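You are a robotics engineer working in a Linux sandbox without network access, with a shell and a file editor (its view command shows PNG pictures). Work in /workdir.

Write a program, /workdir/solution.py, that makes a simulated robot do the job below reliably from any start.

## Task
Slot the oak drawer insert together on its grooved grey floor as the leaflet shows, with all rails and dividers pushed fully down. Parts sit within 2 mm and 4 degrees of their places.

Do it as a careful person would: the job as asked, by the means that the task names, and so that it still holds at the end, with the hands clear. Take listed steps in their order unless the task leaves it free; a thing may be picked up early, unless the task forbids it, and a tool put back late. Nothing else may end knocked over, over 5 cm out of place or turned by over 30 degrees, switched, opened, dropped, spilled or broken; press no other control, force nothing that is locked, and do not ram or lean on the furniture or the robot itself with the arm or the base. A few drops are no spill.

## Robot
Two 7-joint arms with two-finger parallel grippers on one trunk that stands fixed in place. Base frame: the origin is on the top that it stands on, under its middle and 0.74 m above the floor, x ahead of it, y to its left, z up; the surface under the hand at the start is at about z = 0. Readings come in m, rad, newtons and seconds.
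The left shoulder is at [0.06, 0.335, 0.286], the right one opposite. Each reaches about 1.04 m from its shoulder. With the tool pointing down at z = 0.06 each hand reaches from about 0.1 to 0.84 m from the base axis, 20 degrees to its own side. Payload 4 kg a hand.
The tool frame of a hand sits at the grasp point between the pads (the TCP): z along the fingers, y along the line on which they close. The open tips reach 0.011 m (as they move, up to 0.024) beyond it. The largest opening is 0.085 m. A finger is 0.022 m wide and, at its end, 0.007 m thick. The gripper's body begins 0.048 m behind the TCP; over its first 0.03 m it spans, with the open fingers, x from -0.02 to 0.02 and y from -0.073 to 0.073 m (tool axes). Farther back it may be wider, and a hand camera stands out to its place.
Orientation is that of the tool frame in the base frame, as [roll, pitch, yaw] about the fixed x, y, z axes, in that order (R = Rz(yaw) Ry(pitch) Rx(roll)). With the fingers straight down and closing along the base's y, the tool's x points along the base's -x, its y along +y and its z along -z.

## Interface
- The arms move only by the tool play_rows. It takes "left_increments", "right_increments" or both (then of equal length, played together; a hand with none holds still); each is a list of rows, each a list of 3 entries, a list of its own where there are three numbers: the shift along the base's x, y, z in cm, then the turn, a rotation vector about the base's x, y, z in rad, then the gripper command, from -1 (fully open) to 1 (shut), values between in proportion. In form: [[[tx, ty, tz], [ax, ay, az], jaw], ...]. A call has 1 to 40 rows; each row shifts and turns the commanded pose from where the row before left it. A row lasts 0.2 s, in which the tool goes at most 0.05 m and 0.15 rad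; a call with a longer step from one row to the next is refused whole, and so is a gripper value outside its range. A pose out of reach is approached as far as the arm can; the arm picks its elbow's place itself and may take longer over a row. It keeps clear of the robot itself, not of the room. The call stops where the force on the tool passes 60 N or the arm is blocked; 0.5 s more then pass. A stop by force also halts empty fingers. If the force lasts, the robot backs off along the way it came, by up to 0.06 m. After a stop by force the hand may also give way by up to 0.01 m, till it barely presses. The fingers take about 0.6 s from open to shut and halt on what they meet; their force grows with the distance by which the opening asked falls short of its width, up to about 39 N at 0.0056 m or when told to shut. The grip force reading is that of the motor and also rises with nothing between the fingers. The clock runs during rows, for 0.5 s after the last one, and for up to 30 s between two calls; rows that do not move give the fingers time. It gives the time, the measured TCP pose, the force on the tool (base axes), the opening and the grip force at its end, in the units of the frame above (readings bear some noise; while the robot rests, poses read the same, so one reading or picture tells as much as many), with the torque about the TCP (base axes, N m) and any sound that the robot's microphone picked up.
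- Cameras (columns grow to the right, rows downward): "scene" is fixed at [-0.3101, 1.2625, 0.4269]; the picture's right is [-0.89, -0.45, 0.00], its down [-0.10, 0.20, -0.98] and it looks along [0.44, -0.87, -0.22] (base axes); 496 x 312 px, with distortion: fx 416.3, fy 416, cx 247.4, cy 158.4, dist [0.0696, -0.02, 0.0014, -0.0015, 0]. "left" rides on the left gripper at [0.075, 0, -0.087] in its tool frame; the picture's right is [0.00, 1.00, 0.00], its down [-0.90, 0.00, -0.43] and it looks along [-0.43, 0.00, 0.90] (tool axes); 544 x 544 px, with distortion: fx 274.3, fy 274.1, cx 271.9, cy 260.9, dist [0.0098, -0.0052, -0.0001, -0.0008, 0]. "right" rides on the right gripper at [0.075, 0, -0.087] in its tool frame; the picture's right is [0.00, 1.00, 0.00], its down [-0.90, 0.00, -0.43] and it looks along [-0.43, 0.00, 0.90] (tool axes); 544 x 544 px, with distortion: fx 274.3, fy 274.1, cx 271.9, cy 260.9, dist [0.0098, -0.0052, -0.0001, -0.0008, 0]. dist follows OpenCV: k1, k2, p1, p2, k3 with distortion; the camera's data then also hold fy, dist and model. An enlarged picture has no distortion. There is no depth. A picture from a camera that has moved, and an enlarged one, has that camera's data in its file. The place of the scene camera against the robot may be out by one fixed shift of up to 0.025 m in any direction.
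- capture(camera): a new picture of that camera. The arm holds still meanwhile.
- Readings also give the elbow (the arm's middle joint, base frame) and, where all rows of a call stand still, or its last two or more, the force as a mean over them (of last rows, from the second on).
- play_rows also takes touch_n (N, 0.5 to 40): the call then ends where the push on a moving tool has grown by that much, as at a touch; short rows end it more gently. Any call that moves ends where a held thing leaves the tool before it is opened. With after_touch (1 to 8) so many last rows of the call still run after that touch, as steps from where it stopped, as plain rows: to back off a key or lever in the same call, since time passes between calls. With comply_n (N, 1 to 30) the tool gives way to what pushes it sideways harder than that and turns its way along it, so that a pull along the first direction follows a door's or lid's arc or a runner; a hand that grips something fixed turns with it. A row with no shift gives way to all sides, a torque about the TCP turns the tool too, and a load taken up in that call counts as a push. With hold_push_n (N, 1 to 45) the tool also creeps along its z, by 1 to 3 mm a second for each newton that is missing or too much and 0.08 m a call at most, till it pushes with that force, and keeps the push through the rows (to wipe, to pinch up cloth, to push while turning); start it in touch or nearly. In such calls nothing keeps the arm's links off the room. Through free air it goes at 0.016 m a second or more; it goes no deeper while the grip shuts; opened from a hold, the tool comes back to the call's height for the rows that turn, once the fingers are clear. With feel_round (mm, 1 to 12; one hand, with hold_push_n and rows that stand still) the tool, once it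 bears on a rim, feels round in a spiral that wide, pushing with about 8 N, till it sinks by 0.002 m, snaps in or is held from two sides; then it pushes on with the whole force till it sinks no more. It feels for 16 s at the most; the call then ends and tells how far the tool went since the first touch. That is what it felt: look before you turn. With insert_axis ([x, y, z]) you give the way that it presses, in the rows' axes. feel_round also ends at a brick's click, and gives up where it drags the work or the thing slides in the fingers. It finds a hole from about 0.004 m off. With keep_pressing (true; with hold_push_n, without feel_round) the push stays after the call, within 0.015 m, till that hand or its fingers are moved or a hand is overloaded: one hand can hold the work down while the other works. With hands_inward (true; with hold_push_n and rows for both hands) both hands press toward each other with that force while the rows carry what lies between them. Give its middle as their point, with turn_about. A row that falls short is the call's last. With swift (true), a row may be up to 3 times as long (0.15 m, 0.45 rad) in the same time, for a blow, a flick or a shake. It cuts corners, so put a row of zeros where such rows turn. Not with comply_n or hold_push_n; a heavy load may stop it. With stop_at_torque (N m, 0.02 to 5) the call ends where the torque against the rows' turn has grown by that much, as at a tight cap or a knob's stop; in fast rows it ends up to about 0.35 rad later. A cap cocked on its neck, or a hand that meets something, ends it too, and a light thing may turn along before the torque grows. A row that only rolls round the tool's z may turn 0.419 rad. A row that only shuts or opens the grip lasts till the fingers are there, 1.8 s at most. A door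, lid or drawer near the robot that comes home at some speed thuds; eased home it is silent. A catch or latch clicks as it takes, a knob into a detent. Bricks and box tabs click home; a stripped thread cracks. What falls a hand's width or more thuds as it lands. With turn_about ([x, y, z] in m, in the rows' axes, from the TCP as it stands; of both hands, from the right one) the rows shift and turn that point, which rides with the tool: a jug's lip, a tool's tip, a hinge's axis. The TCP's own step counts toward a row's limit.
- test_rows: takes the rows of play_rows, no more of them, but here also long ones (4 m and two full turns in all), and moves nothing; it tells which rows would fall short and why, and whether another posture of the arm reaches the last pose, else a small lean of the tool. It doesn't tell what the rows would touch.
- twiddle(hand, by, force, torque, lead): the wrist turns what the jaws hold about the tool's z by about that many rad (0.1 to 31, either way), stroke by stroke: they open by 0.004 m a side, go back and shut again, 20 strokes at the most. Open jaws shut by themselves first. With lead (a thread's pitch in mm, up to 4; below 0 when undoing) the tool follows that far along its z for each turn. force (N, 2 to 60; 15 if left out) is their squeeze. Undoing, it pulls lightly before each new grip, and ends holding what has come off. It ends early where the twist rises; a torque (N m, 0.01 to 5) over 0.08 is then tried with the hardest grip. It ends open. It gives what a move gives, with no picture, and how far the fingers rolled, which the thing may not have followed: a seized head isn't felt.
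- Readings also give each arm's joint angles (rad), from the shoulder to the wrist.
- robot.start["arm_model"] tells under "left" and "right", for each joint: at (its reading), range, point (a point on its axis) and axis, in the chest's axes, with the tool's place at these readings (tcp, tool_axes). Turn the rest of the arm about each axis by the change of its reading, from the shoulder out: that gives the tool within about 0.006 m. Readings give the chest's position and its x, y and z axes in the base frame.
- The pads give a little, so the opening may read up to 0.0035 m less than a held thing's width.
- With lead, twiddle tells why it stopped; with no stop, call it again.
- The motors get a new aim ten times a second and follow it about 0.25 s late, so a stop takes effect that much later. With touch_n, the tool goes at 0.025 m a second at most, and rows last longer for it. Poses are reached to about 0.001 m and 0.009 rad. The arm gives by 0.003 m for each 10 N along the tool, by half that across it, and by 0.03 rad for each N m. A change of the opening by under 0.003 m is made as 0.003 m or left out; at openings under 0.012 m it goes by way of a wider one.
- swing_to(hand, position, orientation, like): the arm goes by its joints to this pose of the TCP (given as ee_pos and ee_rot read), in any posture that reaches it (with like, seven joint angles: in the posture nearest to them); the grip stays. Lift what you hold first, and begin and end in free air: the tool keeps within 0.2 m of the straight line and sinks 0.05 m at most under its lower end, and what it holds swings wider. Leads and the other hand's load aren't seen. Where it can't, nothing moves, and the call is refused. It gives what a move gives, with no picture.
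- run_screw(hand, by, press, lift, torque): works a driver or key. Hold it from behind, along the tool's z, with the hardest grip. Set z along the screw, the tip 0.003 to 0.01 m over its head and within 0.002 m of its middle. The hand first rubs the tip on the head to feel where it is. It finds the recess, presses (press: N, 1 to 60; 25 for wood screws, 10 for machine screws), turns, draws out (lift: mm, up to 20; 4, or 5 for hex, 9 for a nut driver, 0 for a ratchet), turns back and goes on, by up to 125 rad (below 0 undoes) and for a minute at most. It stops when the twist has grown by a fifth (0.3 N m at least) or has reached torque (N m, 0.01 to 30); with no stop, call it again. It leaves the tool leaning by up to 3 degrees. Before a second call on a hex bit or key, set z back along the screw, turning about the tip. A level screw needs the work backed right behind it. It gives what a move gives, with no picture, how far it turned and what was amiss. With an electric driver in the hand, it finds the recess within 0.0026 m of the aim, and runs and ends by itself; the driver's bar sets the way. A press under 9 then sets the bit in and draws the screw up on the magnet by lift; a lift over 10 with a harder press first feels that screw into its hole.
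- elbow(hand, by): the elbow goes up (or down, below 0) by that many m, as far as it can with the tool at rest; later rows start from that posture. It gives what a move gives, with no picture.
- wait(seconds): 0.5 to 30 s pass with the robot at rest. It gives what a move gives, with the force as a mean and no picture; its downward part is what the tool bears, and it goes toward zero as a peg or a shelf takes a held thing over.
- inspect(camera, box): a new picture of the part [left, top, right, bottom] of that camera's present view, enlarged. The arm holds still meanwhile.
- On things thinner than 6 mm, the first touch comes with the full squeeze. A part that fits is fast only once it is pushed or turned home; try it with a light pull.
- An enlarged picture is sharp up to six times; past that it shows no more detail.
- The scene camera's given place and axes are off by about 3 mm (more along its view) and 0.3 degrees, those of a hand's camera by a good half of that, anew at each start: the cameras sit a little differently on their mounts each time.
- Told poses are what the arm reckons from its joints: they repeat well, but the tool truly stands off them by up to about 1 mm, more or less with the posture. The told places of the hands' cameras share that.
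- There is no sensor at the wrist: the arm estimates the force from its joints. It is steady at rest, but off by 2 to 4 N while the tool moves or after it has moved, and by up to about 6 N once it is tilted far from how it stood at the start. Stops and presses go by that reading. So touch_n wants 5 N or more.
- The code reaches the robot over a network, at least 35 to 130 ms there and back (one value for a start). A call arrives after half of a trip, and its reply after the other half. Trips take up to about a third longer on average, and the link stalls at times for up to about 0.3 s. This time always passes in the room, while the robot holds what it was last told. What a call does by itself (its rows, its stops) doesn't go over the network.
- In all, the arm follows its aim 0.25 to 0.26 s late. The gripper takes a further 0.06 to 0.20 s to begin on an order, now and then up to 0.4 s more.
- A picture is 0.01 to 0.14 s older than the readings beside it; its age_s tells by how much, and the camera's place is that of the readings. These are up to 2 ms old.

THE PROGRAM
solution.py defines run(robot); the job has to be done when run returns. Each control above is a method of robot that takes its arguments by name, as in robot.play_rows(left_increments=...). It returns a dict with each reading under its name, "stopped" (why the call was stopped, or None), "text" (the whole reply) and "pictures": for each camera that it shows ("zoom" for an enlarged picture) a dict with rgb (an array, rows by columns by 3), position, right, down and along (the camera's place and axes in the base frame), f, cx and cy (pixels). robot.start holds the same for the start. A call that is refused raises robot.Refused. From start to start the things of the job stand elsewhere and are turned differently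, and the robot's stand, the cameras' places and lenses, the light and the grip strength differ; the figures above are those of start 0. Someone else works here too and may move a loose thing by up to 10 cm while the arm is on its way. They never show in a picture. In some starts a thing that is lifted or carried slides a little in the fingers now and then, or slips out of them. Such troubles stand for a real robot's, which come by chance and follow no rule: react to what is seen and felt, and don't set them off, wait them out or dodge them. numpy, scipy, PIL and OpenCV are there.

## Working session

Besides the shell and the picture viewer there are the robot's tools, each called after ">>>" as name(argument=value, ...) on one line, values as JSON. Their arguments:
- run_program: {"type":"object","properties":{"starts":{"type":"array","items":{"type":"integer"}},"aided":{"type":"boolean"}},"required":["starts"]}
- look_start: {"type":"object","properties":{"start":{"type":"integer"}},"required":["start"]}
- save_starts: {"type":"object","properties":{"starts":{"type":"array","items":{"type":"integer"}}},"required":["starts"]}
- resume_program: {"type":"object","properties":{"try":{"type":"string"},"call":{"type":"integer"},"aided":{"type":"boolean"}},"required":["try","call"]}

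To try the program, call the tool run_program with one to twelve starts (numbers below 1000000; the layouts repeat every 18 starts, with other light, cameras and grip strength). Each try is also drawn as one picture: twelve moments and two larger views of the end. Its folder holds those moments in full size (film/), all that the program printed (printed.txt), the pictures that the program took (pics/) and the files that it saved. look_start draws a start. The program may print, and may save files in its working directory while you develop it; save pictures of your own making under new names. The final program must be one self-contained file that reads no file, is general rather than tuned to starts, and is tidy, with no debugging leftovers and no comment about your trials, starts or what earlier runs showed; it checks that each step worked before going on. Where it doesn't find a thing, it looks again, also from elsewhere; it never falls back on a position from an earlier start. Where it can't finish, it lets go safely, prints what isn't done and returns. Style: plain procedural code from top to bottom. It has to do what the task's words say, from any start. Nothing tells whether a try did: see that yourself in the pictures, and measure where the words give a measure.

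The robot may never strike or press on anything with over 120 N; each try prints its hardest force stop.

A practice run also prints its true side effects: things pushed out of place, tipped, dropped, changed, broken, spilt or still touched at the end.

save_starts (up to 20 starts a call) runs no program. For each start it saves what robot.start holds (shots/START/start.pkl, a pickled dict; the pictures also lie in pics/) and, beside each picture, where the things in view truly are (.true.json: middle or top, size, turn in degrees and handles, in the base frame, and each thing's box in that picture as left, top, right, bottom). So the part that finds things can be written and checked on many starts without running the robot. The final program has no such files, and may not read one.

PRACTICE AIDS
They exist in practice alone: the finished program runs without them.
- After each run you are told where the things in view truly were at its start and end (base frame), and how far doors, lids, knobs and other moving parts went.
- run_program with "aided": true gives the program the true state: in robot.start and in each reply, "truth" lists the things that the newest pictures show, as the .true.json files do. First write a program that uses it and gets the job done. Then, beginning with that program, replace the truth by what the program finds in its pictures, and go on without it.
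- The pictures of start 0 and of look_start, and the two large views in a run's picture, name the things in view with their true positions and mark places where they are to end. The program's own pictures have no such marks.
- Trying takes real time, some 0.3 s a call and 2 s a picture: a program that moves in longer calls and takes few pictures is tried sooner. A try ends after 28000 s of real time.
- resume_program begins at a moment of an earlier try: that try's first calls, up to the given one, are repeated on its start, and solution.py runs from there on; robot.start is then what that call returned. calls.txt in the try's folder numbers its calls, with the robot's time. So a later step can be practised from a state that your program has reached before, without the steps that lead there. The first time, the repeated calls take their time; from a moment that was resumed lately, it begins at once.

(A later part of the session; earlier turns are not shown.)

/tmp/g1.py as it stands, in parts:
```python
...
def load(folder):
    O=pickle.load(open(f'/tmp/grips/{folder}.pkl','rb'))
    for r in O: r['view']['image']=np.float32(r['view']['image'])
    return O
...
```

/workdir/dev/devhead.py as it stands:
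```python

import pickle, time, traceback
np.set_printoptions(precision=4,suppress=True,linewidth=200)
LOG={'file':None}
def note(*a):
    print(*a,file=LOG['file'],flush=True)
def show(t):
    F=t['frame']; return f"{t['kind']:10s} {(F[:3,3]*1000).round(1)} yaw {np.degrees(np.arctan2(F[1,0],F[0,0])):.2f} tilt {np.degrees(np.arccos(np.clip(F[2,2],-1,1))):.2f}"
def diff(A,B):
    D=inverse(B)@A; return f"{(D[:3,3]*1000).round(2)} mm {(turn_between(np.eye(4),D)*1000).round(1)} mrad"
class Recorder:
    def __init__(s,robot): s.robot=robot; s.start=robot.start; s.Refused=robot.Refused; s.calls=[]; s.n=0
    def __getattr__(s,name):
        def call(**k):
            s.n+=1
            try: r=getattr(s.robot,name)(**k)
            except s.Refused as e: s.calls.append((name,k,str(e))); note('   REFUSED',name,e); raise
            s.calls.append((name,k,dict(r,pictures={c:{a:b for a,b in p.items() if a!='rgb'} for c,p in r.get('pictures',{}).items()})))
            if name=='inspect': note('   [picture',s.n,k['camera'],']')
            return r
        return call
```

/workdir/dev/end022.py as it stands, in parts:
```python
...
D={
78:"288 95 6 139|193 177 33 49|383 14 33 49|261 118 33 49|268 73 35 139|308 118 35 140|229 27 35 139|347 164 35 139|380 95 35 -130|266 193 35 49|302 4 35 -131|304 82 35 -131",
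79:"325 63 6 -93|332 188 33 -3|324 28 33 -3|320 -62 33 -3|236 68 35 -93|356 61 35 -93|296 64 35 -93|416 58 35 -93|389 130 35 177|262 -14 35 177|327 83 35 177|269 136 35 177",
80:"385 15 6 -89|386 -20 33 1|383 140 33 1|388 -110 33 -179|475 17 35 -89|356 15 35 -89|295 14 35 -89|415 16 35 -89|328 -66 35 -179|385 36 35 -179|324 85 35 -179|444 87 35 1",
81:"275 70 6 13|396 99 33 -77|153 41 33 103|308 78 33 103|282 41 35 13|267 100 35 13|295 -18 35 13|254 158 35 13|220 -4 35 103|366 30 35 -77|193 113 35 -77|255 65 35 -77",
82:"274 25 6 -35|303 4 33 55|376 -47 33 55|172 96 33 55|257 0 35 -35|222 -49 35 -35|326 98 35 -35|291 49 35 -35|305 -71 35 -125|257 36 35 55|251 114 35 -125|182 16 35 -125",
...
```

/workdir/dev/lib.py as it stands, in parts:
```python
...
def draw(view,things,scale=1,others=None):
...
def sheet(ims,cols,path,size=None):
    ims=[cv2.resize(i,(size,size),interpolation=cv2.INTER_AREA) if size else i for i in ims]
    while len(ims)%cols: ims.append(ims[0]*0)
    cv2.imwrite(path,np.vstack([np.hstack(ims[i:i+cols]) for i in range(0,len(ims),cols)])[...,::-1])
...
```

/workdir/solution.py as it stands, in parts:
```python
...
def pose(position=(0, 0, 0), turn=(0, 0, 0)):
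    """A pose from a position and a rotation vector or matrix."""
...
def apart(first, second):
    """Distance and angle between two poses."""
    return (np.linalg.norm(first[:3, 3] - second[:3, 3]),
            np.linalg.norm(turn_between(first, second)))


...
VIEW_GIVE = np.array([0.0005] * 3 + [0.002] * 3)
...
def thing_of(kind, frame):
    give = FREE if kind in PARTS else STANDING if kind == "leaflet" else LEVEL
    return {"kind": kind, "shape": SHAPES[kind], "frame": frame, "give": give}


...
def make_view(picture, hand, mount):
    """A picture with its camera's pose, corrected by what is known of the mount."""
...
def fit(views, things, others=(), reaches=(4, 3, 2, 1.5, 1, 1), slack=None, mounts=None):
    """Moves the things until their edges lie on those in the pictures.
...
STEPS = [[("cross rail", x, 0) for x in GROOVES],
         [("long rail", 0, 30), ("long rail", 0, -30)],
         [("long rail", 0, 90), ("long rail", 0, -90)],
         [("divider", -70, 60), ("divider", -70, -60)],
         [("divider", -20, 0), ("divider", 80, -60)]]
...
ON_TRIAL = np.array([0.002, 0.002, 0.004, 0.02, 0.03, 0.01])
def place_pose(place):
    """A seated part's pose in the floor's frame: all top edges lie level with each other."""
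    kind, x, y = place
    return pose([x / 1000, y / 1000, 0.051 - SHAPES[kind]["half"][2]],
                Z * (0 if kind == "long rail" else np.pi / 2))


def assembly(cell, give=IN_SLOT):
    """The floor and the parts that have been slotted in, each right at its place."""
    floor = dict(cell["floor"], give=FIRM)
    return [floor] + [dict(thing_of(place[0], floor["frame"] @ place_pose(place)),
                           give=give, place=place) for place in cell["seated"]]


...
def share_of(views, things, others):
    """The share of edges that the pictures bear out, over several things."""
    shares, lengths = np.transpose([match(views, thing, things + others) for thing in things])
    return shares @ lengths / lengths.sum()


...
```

View /workdir/runs/022_start89/film.png

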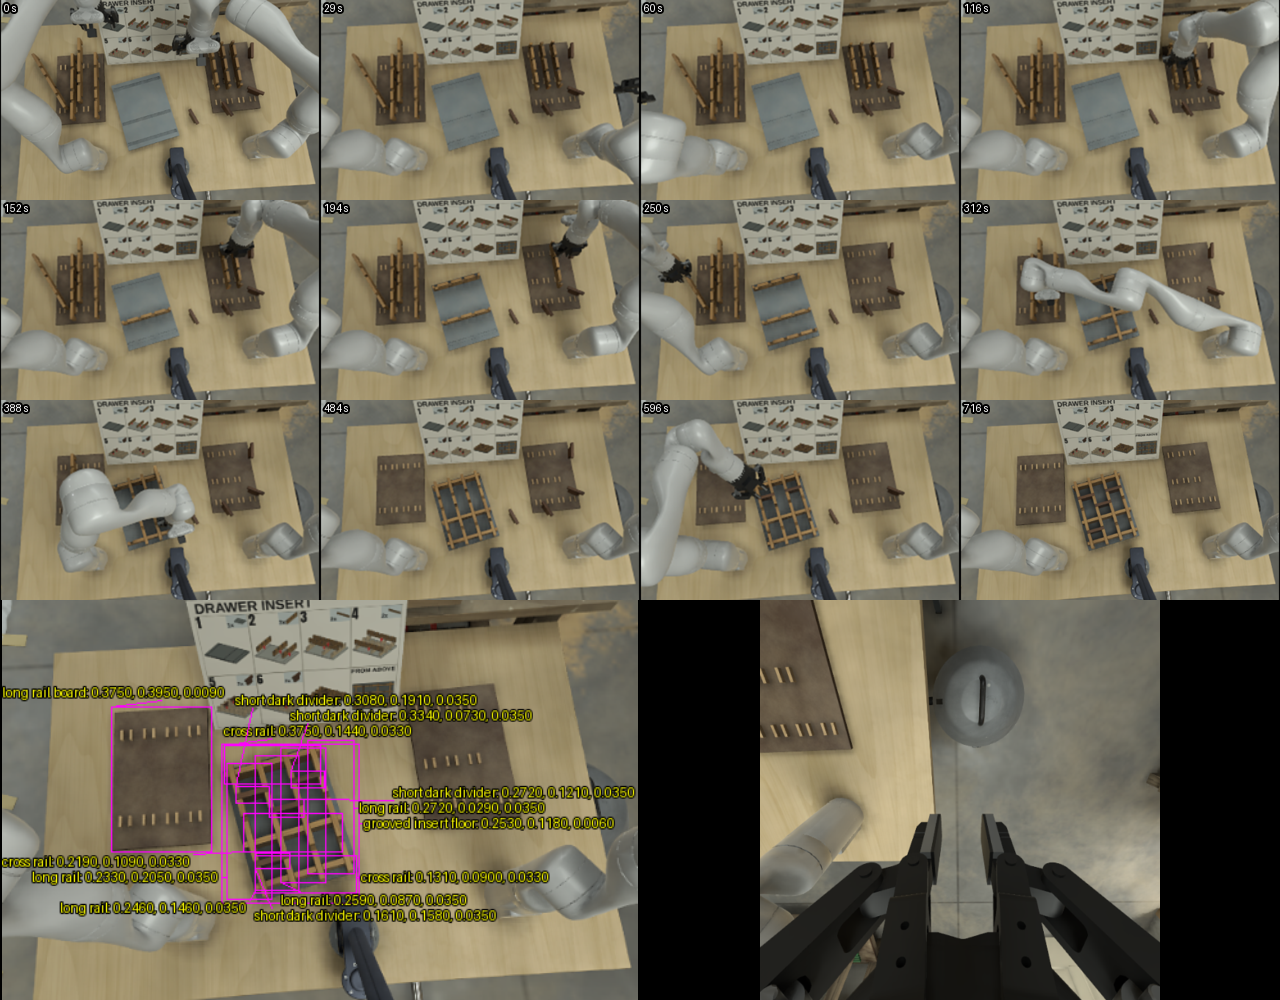

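```bash
cd /workdir && cat > dev/m022.py <<'EOF'
import json
exec(open('/workdir/dev/lib.py').read())
exec(open('/workdir/dev/end022.py').read().split('for s,t in D.items()')[0].split('\n',1)[1])
for s,t in D.items():
    f=np.array(t.split('|')[0].split(),float)
    ps=sorted(glob.glob(f'/workdir/runs/022_start{s}/pics/*_zoom.png'),key=lambda p:int(p.split('/')[-1].split('_')[0]))[-3:]
    views=[]
    for p in ps:
        d=json.load(open(p[:-4]+'.json')); d['rgb']=cv2.imread(p)[...,::-1]
        views.append(make_view(d,'left',np.eye(4)))
    cell={'floor':thing_of('floor',pose(f[:3]/1000,np.radians(f[3])*Z)),'seated':{p:True for st in STEPS for p in st}}
    g=assembly(cell)
    fit(views,g,[],(10,8,6,4,3,2),np.array([.004]*3+[.012]*3))
    for p in g[1:]: p['give']=ON_TRIAL
    fit(views,g,[],(4,3,2,1.5,1,1),VIEW_GIVE)
    e=np.array([apart(p['frame'],g[0]['frame']@place_pose(p['place'])) for p in g[1:]])
    print(s,'worst %.1f mm %.1f deg'%(e[:,0].max()*1000,np.degrees(e[:,1].max())),'edges borne out %.2f'%share_of(views,g,[]))
    if s==89: sheet([draw(v,g) for v in views],3,'/tmp/p.png')
EOF
python3 dev/m022.py; echo; grep -nE '#' solution.py | grep -v -- '-----' | cut -c1-130; grep -nE 'open\(|pickle|truth|note\(|DEV' solution.py
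```

```text
78 worst 1.6 mm 0.9 deg edges borne out 0.84
79 worst 1.0 mm 0.8 deg edges borne out 0.79
80 worst 0.8 mm 0.8 deg edges borne out 0.83
81 worst 1.0 mm 0.5 deg edges borne out 0.86
82 worst 1.2 mm 0.6 deg edges borne out 0.82
83 worst 1.0 mm 0.5 deg edges borne out 0.84
84 worst 1.0 mm 0.4 deg edges borne out 0.82
85 worst 1.0 mm 0.6 deg edges borne out 0.86
86 worst 1.1 mm 0.5 deg edges borne out 0.80
87 worst 1.2 mm 0.8 deg edges borne out 0.78
88 worst 1.0 mm 0.7 deg edges borne out 0.84
89 worst 1.1 mm 0.5 deg edges borne out 0.81

865:# The leaflet's steps. A place is a kind of part and its middle (mm) in the floor's frame.
1151:# For each hand: where its camera stands, what it looks at, and how it is turned.
1285:# Where along a part (mm) the fingers find solid wood, the best spot first.
1673:        # Only a cross rail can catch just above its seat; any other part that stops there is in.
1786:    # "seated" tells for each place that has been filled whether it has been checked since;
1787:    # "setbacks" counts the troubles since a part was last taken up.
```

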